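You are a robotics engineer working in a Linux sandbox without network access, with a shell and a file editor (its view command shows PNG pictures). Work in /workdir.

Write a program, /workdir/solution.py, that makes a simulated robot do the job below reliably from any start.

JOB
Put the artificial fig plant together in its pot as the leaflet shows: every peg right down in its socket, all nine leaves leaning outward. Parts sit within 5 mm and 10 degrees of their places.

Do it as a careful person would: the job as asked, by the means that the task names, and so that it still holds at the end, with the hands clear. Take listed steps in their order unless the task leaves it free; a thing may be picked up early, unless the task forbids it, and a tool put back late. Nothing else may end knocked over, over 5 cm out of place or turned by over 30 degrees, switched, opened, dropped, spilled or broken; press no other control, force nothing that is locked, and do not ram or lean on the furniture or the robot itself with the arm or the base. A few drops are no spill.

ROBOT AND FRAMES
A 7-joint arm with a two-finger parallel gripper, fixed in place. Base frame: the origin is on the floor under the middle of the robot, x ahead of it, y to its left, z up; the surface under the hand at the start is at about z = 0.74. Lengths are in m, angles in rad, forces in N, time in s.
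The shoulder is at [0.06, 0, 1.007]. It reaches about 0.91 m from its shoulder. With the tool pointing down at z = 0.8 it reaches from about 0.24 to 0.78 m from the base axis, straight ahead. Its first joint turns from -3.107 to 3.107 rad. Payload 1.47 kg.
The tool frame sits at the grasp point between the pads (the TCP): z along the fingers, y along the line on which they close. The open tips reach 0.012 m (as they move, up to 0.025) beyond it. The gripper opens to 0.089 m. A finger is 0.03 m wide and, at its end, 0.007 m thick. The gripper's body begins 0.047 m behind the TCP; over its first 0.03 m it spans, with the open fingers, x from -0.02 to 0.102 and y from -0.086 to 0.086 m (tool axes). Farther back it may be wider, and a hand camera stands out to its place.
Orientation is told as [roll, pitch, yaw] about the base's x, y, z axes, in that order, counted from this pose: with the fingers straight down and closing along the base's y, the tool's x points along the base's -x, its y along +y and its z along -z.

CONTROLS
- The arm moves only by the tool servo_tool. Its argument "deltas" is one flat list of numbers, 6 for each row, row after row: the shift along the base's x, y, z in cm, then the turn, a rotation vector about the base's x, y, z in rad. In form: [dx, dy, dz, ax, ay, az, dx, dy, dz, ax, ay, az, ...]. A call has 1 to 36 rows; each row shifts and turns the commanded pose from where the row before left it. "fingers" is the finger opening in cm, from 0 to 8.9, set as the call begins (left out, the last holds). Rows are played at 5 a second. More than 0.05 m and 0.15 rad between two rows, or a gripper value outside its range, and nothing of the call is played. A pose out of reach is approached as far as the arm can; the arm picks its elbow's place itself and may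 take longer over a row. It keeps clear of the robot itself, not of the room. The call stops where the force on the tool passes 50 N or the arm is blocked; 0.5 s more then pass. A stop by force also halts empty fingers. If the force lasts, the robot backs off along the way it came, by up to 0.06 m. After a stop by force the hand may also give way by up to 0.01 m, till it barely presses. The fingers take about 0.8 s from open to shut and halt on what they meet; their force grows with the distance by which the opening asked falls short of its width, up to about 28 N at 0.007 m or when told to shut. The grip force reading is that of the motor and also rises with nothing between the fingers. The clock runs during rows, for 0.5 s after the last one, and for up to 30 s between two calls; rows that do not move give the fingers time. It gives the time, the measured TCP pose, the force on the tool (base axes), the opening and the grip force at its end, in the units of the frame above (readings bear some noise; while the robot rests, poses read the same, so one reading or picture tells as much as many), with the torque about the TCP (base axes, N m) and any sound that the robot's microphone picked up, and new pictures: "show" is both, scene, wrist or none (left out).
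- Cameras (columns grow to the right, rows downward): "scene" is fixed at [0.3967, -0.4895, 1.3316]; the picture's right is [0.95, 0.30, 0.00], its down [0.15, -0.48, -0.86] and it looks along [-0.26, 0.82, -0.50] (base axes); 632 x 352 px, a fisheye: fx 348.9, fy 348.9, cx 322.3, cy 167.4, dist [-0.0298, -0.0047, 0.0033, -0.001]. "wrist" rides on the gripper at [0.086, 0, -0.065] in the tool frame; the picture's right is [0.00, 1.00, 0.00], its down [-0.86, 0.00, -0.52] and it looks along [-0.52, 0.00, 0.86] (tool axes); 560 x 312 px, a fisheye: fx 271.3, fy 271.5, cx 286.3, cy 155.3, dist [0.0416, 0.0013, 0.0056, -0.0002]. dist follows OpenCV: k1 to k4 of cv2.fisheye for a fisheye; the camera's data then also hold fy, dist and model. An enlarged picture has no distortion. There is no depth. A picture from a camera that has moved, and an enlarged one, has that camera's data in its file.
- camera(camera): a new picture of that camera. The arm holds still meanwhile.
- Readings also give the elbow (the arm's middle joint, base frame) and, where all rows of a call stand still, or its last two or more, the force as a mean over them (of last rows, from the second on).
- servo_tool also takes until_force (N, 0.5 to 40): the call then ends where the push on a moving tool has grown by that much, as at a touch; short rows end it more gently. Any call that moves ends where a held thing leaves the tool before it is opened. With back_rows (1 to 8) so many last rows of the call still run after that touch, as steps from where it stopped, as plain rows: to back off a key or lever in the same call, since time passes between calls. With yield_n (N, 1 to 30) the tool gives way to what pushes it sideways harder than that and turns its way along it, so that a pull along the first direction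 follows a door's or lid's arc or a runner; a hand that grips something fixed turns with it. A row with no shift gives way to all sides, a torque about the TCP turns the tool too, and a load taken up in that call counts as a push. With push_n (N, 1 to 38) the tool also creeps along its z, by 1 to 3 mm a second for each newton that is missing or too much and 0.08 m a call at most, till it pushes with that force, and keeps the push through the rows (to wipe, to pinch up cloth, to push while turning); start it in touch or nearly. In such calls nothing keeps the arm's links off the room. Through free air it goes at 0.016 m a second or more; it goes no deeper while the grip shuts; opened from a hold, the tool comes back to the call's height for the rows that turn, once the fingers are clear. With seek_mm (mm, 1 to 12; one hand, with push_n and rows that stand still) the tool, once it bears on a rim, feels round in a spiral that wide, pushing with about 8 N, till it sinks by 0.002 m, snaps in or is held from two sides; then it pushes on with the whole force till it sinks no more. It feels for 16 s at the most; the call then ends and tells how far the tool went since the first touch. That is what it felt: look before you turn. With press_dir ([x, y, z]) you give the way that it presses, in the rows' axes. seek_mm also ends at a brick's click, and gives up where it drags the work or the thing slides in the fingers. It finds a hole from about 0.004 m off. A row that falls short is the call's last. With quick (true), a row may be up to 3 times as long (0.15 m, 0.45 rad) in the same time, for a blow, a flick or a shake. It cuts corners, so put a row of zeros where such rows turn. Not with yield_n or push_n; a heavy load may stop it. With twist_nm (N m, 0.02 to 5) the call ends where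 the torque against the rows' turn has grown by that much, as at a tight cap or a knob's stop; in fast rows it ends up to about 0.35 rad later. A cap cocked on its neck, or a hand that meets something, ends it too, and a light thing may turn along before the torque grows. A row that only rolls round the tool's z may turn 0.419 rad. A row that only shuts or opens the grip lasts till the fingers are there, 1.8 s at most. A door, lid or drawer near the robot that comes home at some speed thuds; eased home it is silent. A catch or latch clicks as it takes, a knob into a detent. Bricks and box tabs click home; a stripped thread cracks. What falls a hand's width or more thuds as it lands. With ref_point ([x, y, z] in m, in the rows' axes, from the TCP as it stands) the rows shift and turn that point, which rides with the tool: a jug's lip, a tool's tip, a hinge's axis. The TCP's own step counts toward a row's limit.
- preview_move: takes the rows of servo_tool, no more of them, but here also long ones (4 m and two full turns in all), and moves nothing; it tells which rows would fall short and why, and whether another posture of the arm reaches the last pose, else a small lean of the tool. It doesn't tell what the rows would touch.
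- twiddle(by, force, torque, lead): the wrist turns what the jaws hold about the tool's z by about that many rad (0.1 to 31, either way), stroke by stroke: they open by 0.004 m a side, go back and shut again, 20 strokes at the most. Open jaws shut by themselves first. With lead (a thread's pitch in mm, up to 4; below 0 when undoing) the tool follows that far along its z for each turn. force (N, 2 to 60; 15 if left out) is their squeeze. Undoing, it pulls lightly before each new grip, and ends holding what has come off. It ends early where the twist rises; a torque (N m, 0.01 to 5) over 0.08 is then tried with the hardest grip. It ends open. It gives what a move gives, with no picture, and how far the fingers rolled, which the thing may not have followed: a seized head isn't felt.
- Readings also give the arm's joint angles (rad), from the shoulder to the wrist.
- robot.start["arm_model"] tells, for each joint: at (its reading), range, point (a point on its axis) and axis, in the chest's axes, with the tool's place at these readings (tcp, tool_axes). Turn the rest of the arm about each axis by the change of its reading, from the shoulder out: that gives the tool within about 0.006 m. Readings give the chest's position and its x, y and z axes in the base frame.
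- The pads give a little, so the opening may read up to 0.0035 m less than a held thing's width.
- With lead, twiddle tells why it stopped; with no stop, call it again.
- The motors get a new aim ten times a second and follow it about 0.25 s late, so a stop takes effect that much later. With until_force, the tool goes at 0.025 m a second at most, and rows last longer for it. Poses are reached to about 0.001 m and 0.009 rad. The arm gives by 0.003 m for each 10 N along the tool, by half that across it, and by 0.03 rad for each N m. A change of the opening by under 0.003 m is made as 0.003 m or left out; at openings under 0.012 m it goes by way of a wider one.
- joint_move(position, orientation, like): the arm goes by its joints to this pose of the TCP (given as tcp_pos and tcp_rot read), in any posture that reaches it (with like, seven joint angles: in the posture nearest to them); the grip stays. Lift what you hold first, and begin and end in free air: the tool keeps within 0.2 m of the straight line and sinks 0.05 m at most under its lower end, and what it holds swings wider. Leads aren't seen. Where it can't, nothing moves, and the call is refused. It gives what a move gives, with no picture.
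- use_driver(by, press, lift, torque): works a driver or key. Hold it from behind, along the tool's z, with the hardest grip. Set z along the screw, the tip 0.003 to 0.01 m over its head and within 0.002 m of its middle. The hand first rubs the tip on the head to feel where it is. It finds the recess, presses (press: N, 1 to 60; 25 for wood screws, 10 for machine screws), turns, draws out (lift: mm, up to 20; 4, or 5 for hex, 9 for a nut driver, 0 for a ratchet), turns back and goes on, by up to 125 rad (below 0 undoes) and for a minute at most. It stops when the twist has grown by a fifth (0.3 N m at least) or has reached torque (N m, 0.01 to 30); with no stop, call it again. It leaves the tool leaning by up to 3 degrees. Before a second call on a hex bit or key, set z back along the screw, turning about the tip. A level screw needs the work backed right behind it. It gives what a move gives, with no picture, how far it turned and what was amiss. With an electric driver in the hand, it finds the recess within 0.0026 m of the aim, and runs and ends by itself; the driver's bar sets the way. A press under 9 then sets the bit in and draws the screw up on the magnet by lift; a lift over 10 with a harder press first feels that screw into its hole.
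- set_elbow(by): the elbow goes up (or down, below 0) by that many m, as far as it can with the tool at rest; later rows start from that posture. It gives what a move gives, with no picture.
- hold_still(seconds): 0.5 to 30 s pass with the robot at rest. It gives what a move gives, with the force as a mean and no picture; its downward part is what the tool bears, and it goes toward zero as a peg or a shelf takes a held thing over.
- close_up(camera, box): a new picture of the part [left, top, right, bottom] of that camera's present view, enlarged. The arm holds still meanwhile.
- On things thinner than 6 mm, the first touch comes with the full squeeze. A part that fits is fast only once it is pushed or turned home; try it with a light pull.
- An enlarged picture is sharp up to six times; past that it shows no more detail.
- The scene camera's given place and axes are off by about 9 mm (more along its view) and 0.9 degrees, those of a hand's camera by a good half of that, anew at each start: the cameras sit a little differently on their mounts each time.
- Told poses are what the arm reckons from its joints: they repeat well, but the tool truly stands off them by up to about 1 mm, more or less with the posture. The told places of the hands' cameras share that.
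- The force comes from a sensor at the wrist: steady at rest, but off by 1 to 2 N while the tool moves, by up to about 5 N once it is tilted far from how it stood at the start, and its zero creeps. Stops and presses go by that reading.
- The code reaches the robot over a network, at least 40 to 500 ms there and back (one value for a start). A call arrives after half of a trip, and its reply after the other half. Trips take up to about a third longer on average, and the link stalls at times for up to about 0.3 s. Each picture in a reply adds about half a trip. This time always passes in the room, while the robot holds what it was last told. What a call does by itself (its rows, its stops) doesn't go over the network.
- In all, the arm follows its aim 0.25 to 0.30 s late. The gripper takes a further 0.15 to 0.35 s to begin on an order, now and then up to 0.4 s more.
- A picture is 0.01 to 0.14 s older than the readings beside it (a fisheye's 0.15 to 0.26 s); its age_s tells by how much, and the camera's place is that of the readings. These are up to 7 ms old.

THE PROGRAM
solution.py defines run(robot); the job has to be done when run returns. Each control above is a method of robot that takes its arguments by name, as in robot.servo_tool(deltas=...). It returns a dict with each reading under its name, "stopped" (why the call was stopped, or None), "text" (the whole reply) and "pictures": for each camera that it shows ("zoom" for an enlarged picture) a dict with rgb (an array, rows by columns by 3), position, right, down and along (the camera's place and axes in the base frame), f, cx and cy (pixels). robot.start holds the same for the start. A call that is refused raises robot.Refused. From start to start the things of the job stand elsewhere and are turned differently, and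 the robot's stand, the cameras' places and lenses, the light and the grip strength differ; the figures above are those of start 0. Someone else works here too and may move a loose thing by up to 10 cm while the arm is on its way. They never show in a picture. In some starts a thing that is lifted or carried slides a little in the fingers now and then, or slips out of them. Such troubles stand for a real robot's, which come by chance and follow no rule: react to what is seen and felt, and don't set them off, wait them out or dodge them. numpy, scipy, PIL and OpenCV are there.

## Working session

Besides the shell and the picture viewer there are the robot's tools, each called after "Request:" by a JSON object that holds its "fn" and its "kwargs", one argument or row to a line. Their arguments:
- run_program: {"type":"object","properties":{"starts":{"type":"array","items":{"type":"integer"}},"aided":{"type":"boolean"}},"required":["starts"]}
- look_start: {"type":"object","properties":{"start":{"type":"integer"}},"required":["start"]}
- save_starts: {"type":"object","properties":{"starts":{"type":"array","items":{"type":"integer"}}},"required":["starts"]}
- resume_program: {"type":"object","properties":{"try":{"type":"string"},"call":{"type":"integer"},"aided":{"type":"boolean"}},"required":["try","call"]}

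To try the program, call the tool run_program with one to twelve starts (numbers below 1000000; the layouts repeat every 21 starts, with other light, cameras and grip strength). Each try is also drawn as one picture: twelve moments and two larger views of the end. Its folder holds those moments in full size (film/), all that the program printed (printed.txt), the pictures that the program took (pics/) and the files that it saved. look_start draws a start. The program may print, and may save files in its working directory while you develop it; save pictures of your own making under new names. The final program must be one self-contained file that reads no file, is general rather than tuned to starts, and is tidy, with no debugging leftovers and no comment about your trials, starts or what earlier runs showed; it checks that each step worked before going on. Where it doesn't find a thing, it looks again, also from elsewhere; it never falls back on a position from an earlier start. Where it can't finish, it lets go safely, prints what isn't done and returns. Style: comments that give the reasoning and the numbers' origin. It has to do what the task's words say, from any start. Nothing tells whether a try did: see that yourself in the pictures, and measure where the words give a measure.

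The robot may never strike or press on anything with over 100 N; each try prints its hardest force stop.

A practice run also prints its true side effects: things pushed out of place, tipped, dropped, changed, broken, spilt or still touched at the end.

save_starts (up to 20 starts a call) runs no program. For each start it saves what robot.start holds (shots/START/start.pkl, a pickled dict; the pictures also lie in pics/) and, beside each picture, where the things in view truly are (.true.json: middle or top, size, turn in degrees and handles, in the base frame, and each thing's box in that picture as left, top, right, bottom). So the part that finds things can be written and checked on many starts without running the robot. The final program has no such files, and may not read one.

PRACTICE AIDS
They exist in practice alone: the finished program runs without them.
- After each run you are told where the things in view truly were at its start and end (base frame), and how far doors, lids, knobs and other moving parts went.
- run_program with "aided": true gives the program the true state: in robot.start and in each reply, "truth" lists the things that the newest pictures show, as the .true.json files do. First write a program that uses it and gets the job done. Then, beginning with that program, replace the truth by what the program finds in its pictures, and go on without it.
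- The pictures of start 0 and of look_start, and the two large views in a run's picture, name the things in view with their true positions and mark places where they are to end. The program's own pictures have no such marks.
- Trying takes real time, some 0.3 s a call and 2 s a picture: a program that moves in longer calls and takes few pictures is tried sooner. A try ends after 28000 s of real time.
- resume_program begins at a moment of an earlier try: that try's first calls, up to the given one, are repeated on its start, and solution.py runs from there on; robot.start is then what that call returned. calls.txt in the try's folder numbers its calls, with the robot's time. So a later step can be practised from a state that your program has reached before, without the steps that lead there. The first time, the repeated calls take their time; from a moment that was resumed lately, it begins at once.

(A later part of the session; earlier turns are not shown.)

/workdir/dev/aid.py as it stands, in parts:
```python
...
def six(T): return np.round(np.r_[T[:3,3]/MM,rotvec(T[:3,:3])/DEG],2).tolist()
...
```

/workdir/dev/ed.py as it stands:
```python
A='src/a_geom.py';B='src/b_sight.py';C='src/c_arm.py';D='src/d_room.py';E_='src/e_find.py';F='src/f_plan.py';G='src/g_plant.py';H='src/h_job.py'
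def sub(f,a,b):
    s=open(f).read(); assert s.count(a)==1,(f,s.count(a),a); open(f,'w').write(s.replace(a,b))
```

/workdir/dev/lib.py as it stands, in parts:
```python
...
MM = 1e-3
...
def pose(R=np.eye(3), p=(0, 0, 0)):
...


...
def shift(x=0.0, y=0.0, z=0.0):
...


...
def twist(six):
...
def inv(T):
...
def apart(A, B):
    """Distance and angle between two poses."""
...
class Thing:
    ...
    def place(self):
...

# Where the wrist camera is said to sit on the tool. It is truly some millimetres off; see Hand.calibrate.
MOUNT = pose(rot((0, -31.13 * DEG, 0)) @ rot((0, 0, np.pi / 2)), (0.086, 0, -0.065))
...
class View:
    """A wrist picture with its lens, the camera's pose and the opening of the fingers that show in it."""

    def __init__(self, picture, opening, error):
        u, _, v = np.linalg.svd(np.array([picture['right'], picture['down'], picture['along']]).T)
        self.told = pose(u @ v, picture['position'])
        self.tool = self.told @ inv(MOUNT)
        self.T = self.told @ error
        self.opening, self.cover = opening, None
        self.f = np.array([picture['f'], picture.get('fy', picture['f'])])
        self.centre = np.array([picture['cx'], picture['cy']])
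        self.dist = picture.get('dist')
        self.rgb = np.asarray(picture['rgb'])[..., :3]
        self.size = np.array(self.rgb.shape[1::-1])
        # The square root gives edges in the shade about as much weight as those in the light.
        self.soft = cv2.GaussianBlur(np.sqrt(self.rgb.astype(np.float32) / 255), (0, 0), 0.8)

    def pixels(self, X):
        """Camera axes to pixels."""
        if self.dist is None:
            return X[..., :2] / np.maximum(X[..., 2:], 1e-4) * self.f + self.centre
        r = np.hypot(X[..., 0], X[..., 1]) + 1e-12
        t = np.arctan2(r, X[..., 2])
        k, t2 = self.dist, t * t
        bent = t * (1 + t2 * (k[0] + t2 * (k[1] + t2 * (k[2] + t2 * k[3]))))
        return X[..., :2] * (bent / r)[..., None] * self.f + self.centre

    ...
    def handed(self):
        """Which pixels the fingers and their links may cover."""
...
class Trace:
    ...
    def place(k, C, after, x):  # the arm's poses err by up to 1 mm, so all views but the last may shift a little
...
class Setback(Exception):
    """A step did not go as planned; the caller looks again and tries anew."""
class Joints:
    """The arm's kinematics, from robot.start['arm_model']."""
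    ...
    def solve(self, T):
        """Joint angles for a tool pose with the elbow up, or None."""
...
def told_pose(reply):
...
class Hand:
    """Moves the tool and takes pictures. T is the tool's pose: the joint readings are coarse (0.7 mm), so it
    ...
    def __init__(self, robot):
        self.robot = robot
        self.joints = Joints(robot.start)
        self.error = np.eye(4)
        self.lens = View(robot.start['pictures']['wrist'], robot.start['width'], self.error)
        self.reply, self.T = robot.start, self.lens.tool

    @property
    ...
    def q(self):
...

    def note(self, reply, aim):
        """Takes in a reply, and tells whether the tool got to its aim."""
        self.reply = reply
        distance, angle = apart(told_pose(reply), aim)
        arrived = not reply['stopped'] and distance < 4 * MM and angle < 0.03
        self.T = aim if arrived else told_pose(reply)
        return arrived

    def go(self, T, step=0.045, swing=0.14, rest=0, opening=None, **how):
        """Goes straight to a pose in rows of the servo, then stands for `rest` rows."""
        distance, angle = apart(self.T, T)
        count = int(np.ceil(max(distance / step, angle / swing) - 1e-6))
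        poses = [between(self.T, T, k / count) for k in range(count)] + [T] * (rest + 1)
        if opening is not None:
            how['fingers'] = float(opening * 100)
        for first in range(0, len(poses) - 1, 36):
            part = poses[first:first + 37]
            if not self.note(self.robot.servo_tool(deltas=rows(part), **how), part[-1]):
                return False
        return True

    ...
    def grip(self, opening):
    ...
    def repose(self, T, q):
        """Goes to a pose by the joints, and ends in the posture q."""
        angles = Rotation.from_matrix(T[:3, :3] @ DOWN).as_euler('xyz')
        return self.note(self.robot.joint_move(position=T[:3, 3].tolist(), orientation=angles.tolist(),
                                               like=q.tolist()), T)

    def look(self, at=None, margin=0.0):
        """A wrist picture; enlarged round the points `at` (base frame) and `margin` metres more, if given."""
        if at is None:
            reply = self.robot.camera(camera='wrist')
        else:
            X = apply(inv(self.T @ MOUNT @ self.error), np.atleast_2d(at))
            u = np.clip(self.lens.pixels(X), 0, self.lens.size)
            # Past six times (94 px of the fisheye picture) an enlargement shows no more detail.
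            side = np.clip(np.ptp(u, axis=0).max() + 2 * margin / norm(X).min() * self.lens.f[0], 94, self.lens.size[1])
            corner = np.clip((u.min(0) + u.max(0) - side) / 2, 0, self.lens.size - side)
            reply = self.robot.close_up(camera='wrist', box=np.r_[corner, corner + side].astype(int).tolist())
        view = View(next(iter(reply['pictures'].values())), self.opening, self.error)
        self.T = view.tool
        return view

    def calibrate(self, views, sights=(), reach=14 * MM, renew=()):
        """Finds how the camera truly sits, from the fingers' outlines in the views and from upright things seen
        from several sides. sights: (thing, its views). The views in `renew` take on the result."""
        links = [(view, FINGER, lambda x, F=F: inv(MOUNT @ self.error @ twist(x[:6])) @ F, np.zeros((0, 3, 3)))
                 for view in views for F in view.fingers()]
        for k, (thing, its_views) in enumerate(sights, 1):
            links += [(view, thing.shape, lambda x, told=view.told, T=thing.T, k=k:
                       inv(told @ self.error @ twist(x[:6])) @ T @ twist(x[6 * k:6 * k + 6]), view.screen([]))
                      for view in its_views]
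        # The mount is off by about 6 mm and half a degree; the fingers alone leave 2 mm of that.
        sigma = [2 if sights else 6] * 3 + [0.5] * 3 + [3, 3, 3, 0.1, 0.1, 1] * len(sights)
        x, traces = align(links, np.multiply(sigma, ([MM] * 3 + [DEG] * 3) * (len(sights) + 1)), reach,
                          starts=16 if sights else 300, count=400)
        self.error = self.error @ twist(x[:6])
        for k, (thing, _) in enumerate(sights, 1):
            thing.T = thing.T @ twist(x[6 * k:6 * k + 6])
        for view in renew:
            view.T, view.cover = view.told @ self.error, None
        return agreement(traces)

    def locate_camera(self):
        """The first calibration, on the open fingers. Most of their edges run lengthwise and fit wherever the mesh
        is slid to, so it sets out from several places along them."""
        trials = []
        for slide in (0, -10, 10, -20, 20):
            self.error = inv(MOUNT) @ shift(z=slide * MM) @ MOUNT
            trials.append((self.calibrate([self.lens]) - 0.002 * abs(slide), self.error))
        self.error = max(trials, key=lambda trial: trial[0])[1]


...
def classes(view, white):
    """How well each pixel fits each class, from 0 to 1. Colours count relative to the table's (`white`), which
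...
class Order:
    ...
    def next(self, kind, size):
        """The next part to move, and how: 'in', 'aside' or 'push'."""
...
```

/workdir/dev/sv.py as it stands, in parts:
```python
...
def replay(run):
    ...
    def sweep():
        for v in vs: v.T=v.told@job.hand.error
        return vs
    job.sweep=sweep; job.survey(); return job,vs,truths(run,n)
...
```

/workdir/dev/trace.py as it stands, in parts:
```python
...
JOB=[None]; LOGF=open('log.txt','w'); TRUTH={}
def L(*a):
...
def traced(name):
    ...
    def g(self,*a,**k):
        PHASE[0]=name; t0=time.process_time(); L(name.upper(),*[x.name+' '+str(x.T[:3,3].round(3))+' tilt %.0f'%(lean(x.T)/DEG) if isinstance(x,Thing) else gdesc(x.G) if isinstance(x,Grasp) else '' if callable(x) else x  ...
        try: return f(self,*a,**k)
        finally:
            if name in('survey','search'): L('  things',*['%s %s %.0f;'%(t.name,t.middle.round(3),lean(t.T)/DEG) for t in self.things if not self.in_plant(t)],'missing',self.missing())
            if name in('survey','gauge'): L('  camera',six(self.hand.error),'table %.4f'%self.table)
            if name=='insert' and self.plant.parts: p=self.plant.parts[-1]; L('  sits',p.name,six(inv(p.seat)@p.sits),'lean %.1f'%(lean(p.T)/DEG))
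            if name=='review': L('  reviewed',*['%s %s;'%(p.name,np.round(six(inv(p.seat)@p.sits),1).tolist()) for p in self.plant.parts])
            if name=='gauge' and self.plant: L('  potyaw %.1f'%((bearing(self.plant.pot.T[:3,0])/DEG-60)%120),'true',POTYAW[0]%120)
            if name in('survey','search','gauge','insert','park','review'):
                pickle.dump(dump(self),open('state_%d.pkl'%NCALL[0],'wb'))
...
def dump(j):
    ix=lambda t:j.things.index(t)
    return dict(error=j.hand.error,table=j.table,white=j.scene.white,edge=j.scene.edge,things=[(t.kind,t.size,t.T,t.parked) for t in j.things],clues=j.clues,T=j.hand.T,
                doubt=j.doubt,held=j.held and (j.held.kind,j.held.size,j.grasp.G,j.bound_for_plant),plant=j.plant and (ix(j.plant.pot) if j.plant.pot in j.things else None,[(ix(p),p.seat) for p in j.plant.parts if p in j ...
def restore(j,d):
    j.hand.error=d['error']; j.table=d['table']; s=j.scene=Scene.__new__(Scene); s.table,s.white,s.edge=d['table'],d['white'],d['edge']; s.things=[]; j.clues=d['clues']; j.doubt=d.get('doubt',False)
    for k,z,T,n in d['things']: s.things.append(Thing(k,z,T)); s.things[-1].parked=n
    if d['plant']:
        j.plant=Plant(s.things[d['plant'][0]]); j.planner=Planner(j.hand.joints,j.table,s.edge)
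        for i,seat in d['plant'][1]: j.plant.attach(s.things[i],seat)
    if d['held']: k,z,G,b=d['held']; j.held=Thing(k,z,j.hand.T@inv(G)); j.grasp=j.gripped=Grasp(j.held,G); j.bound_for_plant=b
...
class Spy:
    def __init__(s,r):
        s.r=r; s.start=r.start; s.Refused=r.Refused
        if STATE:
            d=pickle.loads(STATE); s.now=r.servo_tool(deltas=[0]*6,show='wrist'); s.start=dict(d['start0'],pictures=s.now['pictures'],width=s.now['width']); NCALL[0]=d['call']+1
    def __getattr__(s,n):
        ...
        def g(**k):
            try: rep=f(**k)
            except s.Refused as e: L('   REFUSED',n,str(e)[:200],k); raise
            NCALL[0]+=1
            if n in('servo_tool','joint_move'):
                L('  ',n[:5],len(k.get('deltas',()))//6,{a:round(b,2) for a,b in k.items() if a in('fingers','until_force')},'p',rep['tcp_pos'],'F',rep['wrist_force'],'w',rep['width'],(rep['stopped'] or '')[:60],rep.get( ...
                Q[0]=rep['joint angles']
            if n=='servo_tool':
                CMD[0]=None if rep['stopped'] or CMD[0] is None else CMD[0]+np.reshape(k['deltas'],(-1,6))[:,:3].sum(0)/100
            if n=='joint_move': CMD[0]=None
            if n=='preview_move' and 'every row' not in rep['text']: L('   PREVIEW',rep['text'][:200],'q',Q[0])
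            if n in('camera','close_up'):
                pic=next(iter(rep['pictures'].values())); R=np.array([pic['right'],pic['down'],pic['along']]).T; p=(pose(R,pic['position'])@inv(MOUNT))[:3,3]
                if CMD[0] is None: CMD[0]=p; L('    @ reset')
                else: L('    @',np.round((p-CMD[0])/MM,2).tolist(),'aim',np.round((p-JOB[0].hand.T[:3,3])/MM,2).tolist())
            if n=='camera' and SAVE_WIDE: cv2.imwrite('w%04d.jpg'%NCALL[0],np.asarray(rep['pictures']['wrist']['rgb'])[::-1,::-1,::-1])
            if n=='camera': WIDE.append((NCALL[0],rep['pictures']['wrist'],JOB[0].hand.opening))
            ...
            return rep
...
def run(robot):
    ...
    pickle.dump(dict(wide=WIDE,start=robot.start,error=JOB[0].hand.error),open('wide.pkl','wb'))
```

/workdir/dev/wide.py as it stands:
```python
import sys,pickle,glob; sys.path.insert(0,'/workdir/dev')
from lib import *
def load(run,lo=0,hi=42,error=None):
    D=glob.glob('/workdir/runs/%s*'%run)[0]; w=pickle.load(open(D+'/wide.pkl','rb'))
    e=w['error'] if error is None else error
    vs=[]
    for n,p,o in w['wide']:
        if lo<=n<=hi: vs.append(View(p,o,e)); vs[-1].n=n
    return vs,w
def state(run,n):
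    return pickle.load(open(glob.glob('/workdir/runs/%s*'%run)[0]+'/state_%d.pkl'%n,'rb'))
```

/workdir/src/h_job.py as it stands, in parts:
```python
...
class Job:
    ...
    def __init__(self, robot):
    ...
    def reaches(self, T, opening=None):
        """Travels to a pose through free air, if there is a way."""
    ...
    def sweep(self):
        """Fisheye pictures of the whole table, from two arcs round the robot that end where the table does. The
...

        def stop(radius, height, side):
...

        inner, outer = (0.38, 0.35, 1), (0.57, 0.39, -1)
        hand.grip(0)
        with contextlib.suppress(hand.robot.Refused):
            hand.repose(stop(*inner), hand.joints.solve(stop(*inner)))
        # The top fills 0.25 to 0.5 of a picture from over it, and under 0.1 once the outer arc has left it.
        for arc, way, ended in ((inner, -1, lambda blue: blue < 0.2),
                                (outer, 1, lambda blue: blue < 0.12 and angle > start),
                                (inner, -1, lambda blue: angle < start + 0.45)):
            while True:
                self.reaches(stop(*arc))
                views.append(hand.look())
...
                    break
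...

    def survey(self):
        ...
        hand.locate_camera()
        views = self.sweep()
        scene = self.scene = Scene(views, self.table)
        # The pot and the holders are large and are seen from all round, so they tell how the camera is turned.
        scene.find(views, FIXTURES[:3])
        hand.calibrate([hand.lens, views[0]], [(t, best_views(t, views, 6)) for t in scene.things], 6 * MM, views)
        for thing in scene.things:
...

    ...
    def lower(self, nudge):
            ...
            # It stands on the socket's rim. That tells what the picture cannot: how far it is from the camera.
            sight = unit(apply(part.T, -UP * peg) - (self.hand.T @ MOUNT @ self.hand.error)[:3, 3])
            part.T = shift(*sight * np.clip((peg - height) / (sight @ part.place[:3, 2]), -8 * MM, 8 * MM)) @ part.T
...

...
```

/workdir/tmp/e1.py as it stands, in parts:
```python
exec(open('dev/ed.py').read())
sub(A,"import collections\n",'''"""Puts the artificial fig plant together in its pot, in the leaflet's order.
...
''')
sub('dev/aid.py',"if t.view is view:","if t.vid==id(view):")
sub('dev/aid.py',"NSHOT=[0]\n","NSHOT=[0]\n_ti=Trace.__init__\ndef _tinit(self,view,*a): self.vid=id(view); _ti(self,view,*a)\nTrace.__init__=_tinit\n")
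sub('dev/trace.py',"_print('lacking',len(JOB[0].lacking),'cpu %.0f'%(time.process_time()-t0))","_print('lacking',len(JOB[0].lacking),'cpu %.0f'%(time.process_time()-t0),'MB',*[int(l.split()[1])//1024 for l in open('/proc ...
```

```bash
cd /workdir; cat > tmp/e2.py <<'E'
exec(open('dev/ed.py').read())
sub(B,"# Where the wrist camera is said to sit on the tool. It is truly some millimetres off; see Hand.calibrate.","# Where the task says that the wrist camera sits on the tool. Hand measures by how much each start differs.")
sub(B,'''    def __init__(self, picture, opening, error):
''','''    def __init__(self, picture, hand):
''')
sub(B,'''        self.tool = self.told @ inv(MOUNT)
        self.T = self.told @ error
        self.opening, self.cover = opening, None
''','''        self.opening, self.reading = hand.opening, hand.reply['tcp_pos']
        self.place(hand)
''')
sub(B,'''    def pixels(self, X):
''','''    def place(self, hand):
        """Works out the poses of the tool and of the camera, by what the hand now knows of the camera's mount."""
        self.tool = self.told @ inv(hand.told_mount)
        self.T, self.cover = self.tool @ hand.mount, None

    def pixels(self, X):
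''')
sub(C,'''        self.robot = robot
        self.joints = Joints(robot.start)
        self.error = np.eye(4)
        self.lens = View(robot.start['pictures']['wrist'], robot.start['width'], self.error)
        self.reply, self.T = robot.start, self.lens.tool
''','''        self.robot, self.reply = robot, robot.start
        self.joints = Joints(robot.start)
        self.mount = self.told_mount = MOUNT  # the camera's pose on the tool: truly, and as the pictures' data have it
        self.lens = View(robot.start['pictures']['wrist'], self)
        self.read_mount([self.lens])
''')
sub(C,'''    def note(self, reply, aim):
        """Takes in a reply, and tells whether the tool got to its aim."""
        self.reply = reply
        distance, angle = apart(told_pose(reply), aim)
        arrived = not reply['stopped'] and distance < 4 * MM and angle < 0.03
''','''    def note(self, reply, aim, rested):
        """Takes in a reply, and tells whether the tool got to its aim. Without a rest it may still be lagging."""
        self.reply = reply
        within = (5 * MM, 0.03) if rested else (15 * MM, 0.12)
        arrived = not reply['stopped'] and np.less(apart(told_pose(reply), aim), within).all()
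''')
sub(C,"**how), part[-1]):","**how), part[-1], part[-1] is part[-2]):")
sub(C,"like=q.tolist()), T)","like=q.tolist()), T, False)")
sub(C,"inv(self.T @ MOUNT @ self.error)","inv(self.T @ self.mount)")
sub(C,"View(next(iter(reply['pictures'].values())), self.opening, self.error)","View(next(iter(reply['pictures'].values())), self)")
sub(C,'''    def calibrate(self, views,''','''    def read_mount(self, views):
        """Finds the camera's told place on the tool, up to the latest view. The pictures' data also stand about 1 mm
        sideways of the tool's readings; that is told apart by views with the tool turned differently."""
        A = np.concatenate([np.c_[view.tool[:3, :3], np.eye(3, 2)] for view in views] + [0.3 * np.eye(5)[3:]])
        b = np.concatenate([view.told[:3, 3] - view.reading for view in views] + [np.zeros(2)])
        self.told_mount = pose(MOUNT[:3, :3], np.linalg.lstsq(A, b, rcond=None)[0][:3])
        for view in views:
            view.place(self)
        self.T = views[-1].tool

    def calibrate(self, views,''')
sub(C,"inv(MOUNT @ self.error @ twist(x[:6])) @ F","inv(self.mount @ twist(x[:6])) @ F")
sub(C,'''lambda x, told=view.told, T=thing.T, k=k:
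                       inv(told @ self.error @ twist''','''lambda x, tool=view.tool, T=thing.T, k=k:
                       inv(tool @ self.mount @ twist''')
sub(C,"self.error = self.error @ twist(x[:6])","self.mount = self.mount @ twist(x[:6])")
sub(C,"            view.T, view.cover = view.told @ self.error, None\n","            view.place(self)\n")
sub(C,"self.error = inv(MOUNT) @ shift(z=slide * MM) @ MOUNT","self.mount = shift(z=slide * MM) @ MOUNT")
sub(C,"0.002 * abs(slide), self.error))","0.002 * abs(slide), self.mount))")
sub(C,"self.error = max(trials","self.mount = max(trials")
sub(H,"(self.hand.T @ MOUNT @ self.hand.error)","(self.hand.T @ self.hand.mount)")
sub(H,'''            while True:
                self.reaches(stop(*arc))
                views.append(hand.look())
                blue = (classes(views[-1], white)['table'] * ~views[-1].handed()).mean()
''','''            blue = 1.0
            while True:
                with contextlib.suppress(Setback):  # the pictures overlap widely, so a stop may be left out
                    if self.reaches(stop(*arc)):
                        views.append(hand.look())
                        blue = (classes(views[-1], white)['table'] * ~views[-1].handed()).mean()
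''')
sub(H,'''        hand.grip(0)
        with contextlib.suppress(hand.robot.Refused):
            hand.repose(stop(*inner), hand.joints.solve(stop(*inner)))
''','''        hand.grip(0)
        posture = hand.joints.solve(stop(*inner))
        if posture is not None:  # the arm may start with its elbow to one side
            with contextlib.suppress(hand.robot.Refused):
                hand.repose(stop(*inner), posture)
''')
sub(H,'''        views = self.sweep()
''','''        views = self.sweep()
        if len(views) < 6:
            raise Setback('the hand cannot get over the table')
        hand.read_mount([hand.lens] + views)
''')
s=open('dev/aid.py').read(); open('dev/aid.py','w').write(s+"Hand.error=property(lambda h:inv(MOUNT)@h.mount,lambda h,e:setattr(h,'mount',MOUNT@e))\n")
sub('dev/trace.py',"return dict(error=j.hand.error,","return j.scene and dict(told=j.hand.told_mount,error=j.hand.error,")
sub('dev/trace.py',"    j.hand.error=d['error'];","    j.hand.told_mount=d.get('told',MOUNT); j.hand.lens.place(j.hand); j.hand.T=j.hand.lens.tool; j.hand.error=d['error'];")
sub('dev/trace.py',"L('  camera',six(self.hand.error),","L('  camera',six(self.hand.error),'told',(self.hand.told_mount[:3,3]/MM).round(2).tolist(),")
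sub('dev/trace.py',"p=(pose(R,pic['position'])@inv(MOUNT))[:3,3]","p=(pose(R,pic['position'])@inv(JOB[0].hand.told_mount))[:3,3]")
sub('dev/trace.py',"error=JOB[0].hand.error)","error=JOB[0].hand.error,told=JOB[0].hand.told_mount)")
sub('dev/trace.py',"s.start=dict(d['start0'],pictures=s.now['pictures'],width=s.now['width'])","s.start=dict(d['start0'],pictures=s.now['pictures'],width=s.now['width'])")
sub('dev/wide.py',"def load(","import types\nHand.error=property(lambda h:inv(MOUNT)@h.mount,lambda h,e:setattr(h,'mount',MOUNT@e))\ndef load(")
sub('dev/wide.py',"View(p,o,e)","View(p,types.SimpleNamespace(opening=o,mount=MOUNT@e,told_mount=w.get('told',MOUNT),reply={'tcp_pos':(np.array(p['position'])-np.array([p['right'],p['down'],p['along']]).T@MOUNT[:3,:3].T@w.get('told',MOUNT)[:3,3])}))")
sub('dev/sv.py',"        for v in vs: v.T=v.told@job.hand.error\n","")
E
python tmp/e2.py && python dev/build.py && python dev/sv.py 032_start78 032_start100; sed -n '/def sweep/,/def missing/p' src/h_job.py
```

```text
032_start78 20 views 11s edge [-0.13 -0.27] [1.13 1.08] [] weak []
032_start100 22 views 12s edge [ 0.27 -0.56] [0.96 0.66] ['long trunk [0.386 0.215] 16mm'] weak []
    def sweep(self):
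        """Fisheye pictures of the whole table, from two arcs round the robot that end where the table does. The
        picture's long side lies along the radius, and the fingers are shut to hide little."""
        hand, views = self.hand, []
        start = angle = bearing(hand.T[:3, 3])
        white = table_colour([hand.lens])

        def stop(radius, height, side):
            eye = np.array([0.06 + radius * np.cos(angle), radius * np.sin(angle), self.table + height])
            return viewpoint(eye, 0, angle + side * np.pi / 2, 12 * DEG)

        inner, outer = (0.38, 0.35, 1), (0.57, 0.39, -1)
        hand.grip(0)
        posture = hand.joints.solve(stop(*inner))
        if posture is not None:  # the arm may start with its elbow to one side
            with contextlib.suppress(hand.robot.Refused):
                hand.repose(stop(*inner), posture)
        # The top fills 0.25 to 0.5 of a picture from over it, and under 0.1 once the outer arc has left it.
        for arc, way, ended in ((inner, -1, lambda blue: blue < 0.2),
                                (outer, 1, lambda blue: blue < 0.12 and angle > start),
                                (inner, -1, lambda blue: angle < start + 0.45)):
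            blue = 1.0
            while True:
                with contextlib.suppress(Setback):  # the pictures overlap widely, so a stop may be left out
                    if self.reaches(stop(*arc)):
                        views.append(hand.look())
                        blue = (classes(views[-1], white)['table'] * ~views[-1].handed()).mean()
                if ended(blue) or way * (angle - start) > 2.1:
                    break
                angle += way * 17 * DEG
        return views

    def survey(self):
        hand = self.hand
        hand.locate_camera()
        views = self.sweep()
        if len(views) < 6:
            raise Setback('the hand cannot get over the table')
        hand.read_mount([hand.lens] + views)
        scene = self.scene = Scene(views, self.table)
        # The pot and the holders are large and are seen from all round, so they tell how the camera is turned.
        scene.find(views, FIXTURES[:3])
        hand.calibrate([hand.lens, views[0]], [(t, best_views(t, views, 6)) for t in scene.things], 6 * MM, views)
        for thing in scene.things:
            settle(thing, best_views(thing, views, 4), scene.things, 2 * MM, starts=4)
        scene.find(views, self.missing())
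        if self.missing():
            self.search(lambda: not self.missing())

    def missing(self):
```

```bash
cd /workdir; ls; wc -l src/*.py; awk 'length>120 {print FILENAME": "FNR}' src/*.py; cat solution.py; free -m; ls runs | tail -20
```

```text
dev
pics
runs
shots
solution.py
src
src_bak_021
src_bak_023
src_bak_026
src_bak_030
src_bak_031
src_bak_032
start0
tmp
   415 src/a_geom.py
   225 src/b_sight.py
   209 src/c_arm.py
   102 src/d_room.py
   287 src/e_find.py
   372 src/f_plan.py
   194 src/g_plant.py
   524 src/h_job.py
  2328 total
def run(robot):
    print(robot.start['text'][:900])
               total        used        free      shared  buff/cache   available
Mem:            3984         402        3393          13         456        3581
Swap:              0           0           0
032_start102
032_start103
032_start78
032_start96
032_start97
032_start98
033_start104
033_start106
033_start107
033_start108
033_start109
033_start110
033_start111
033_start112
033_start113
033_start114
034_start106
034_start110
034_start111
035_start110
```

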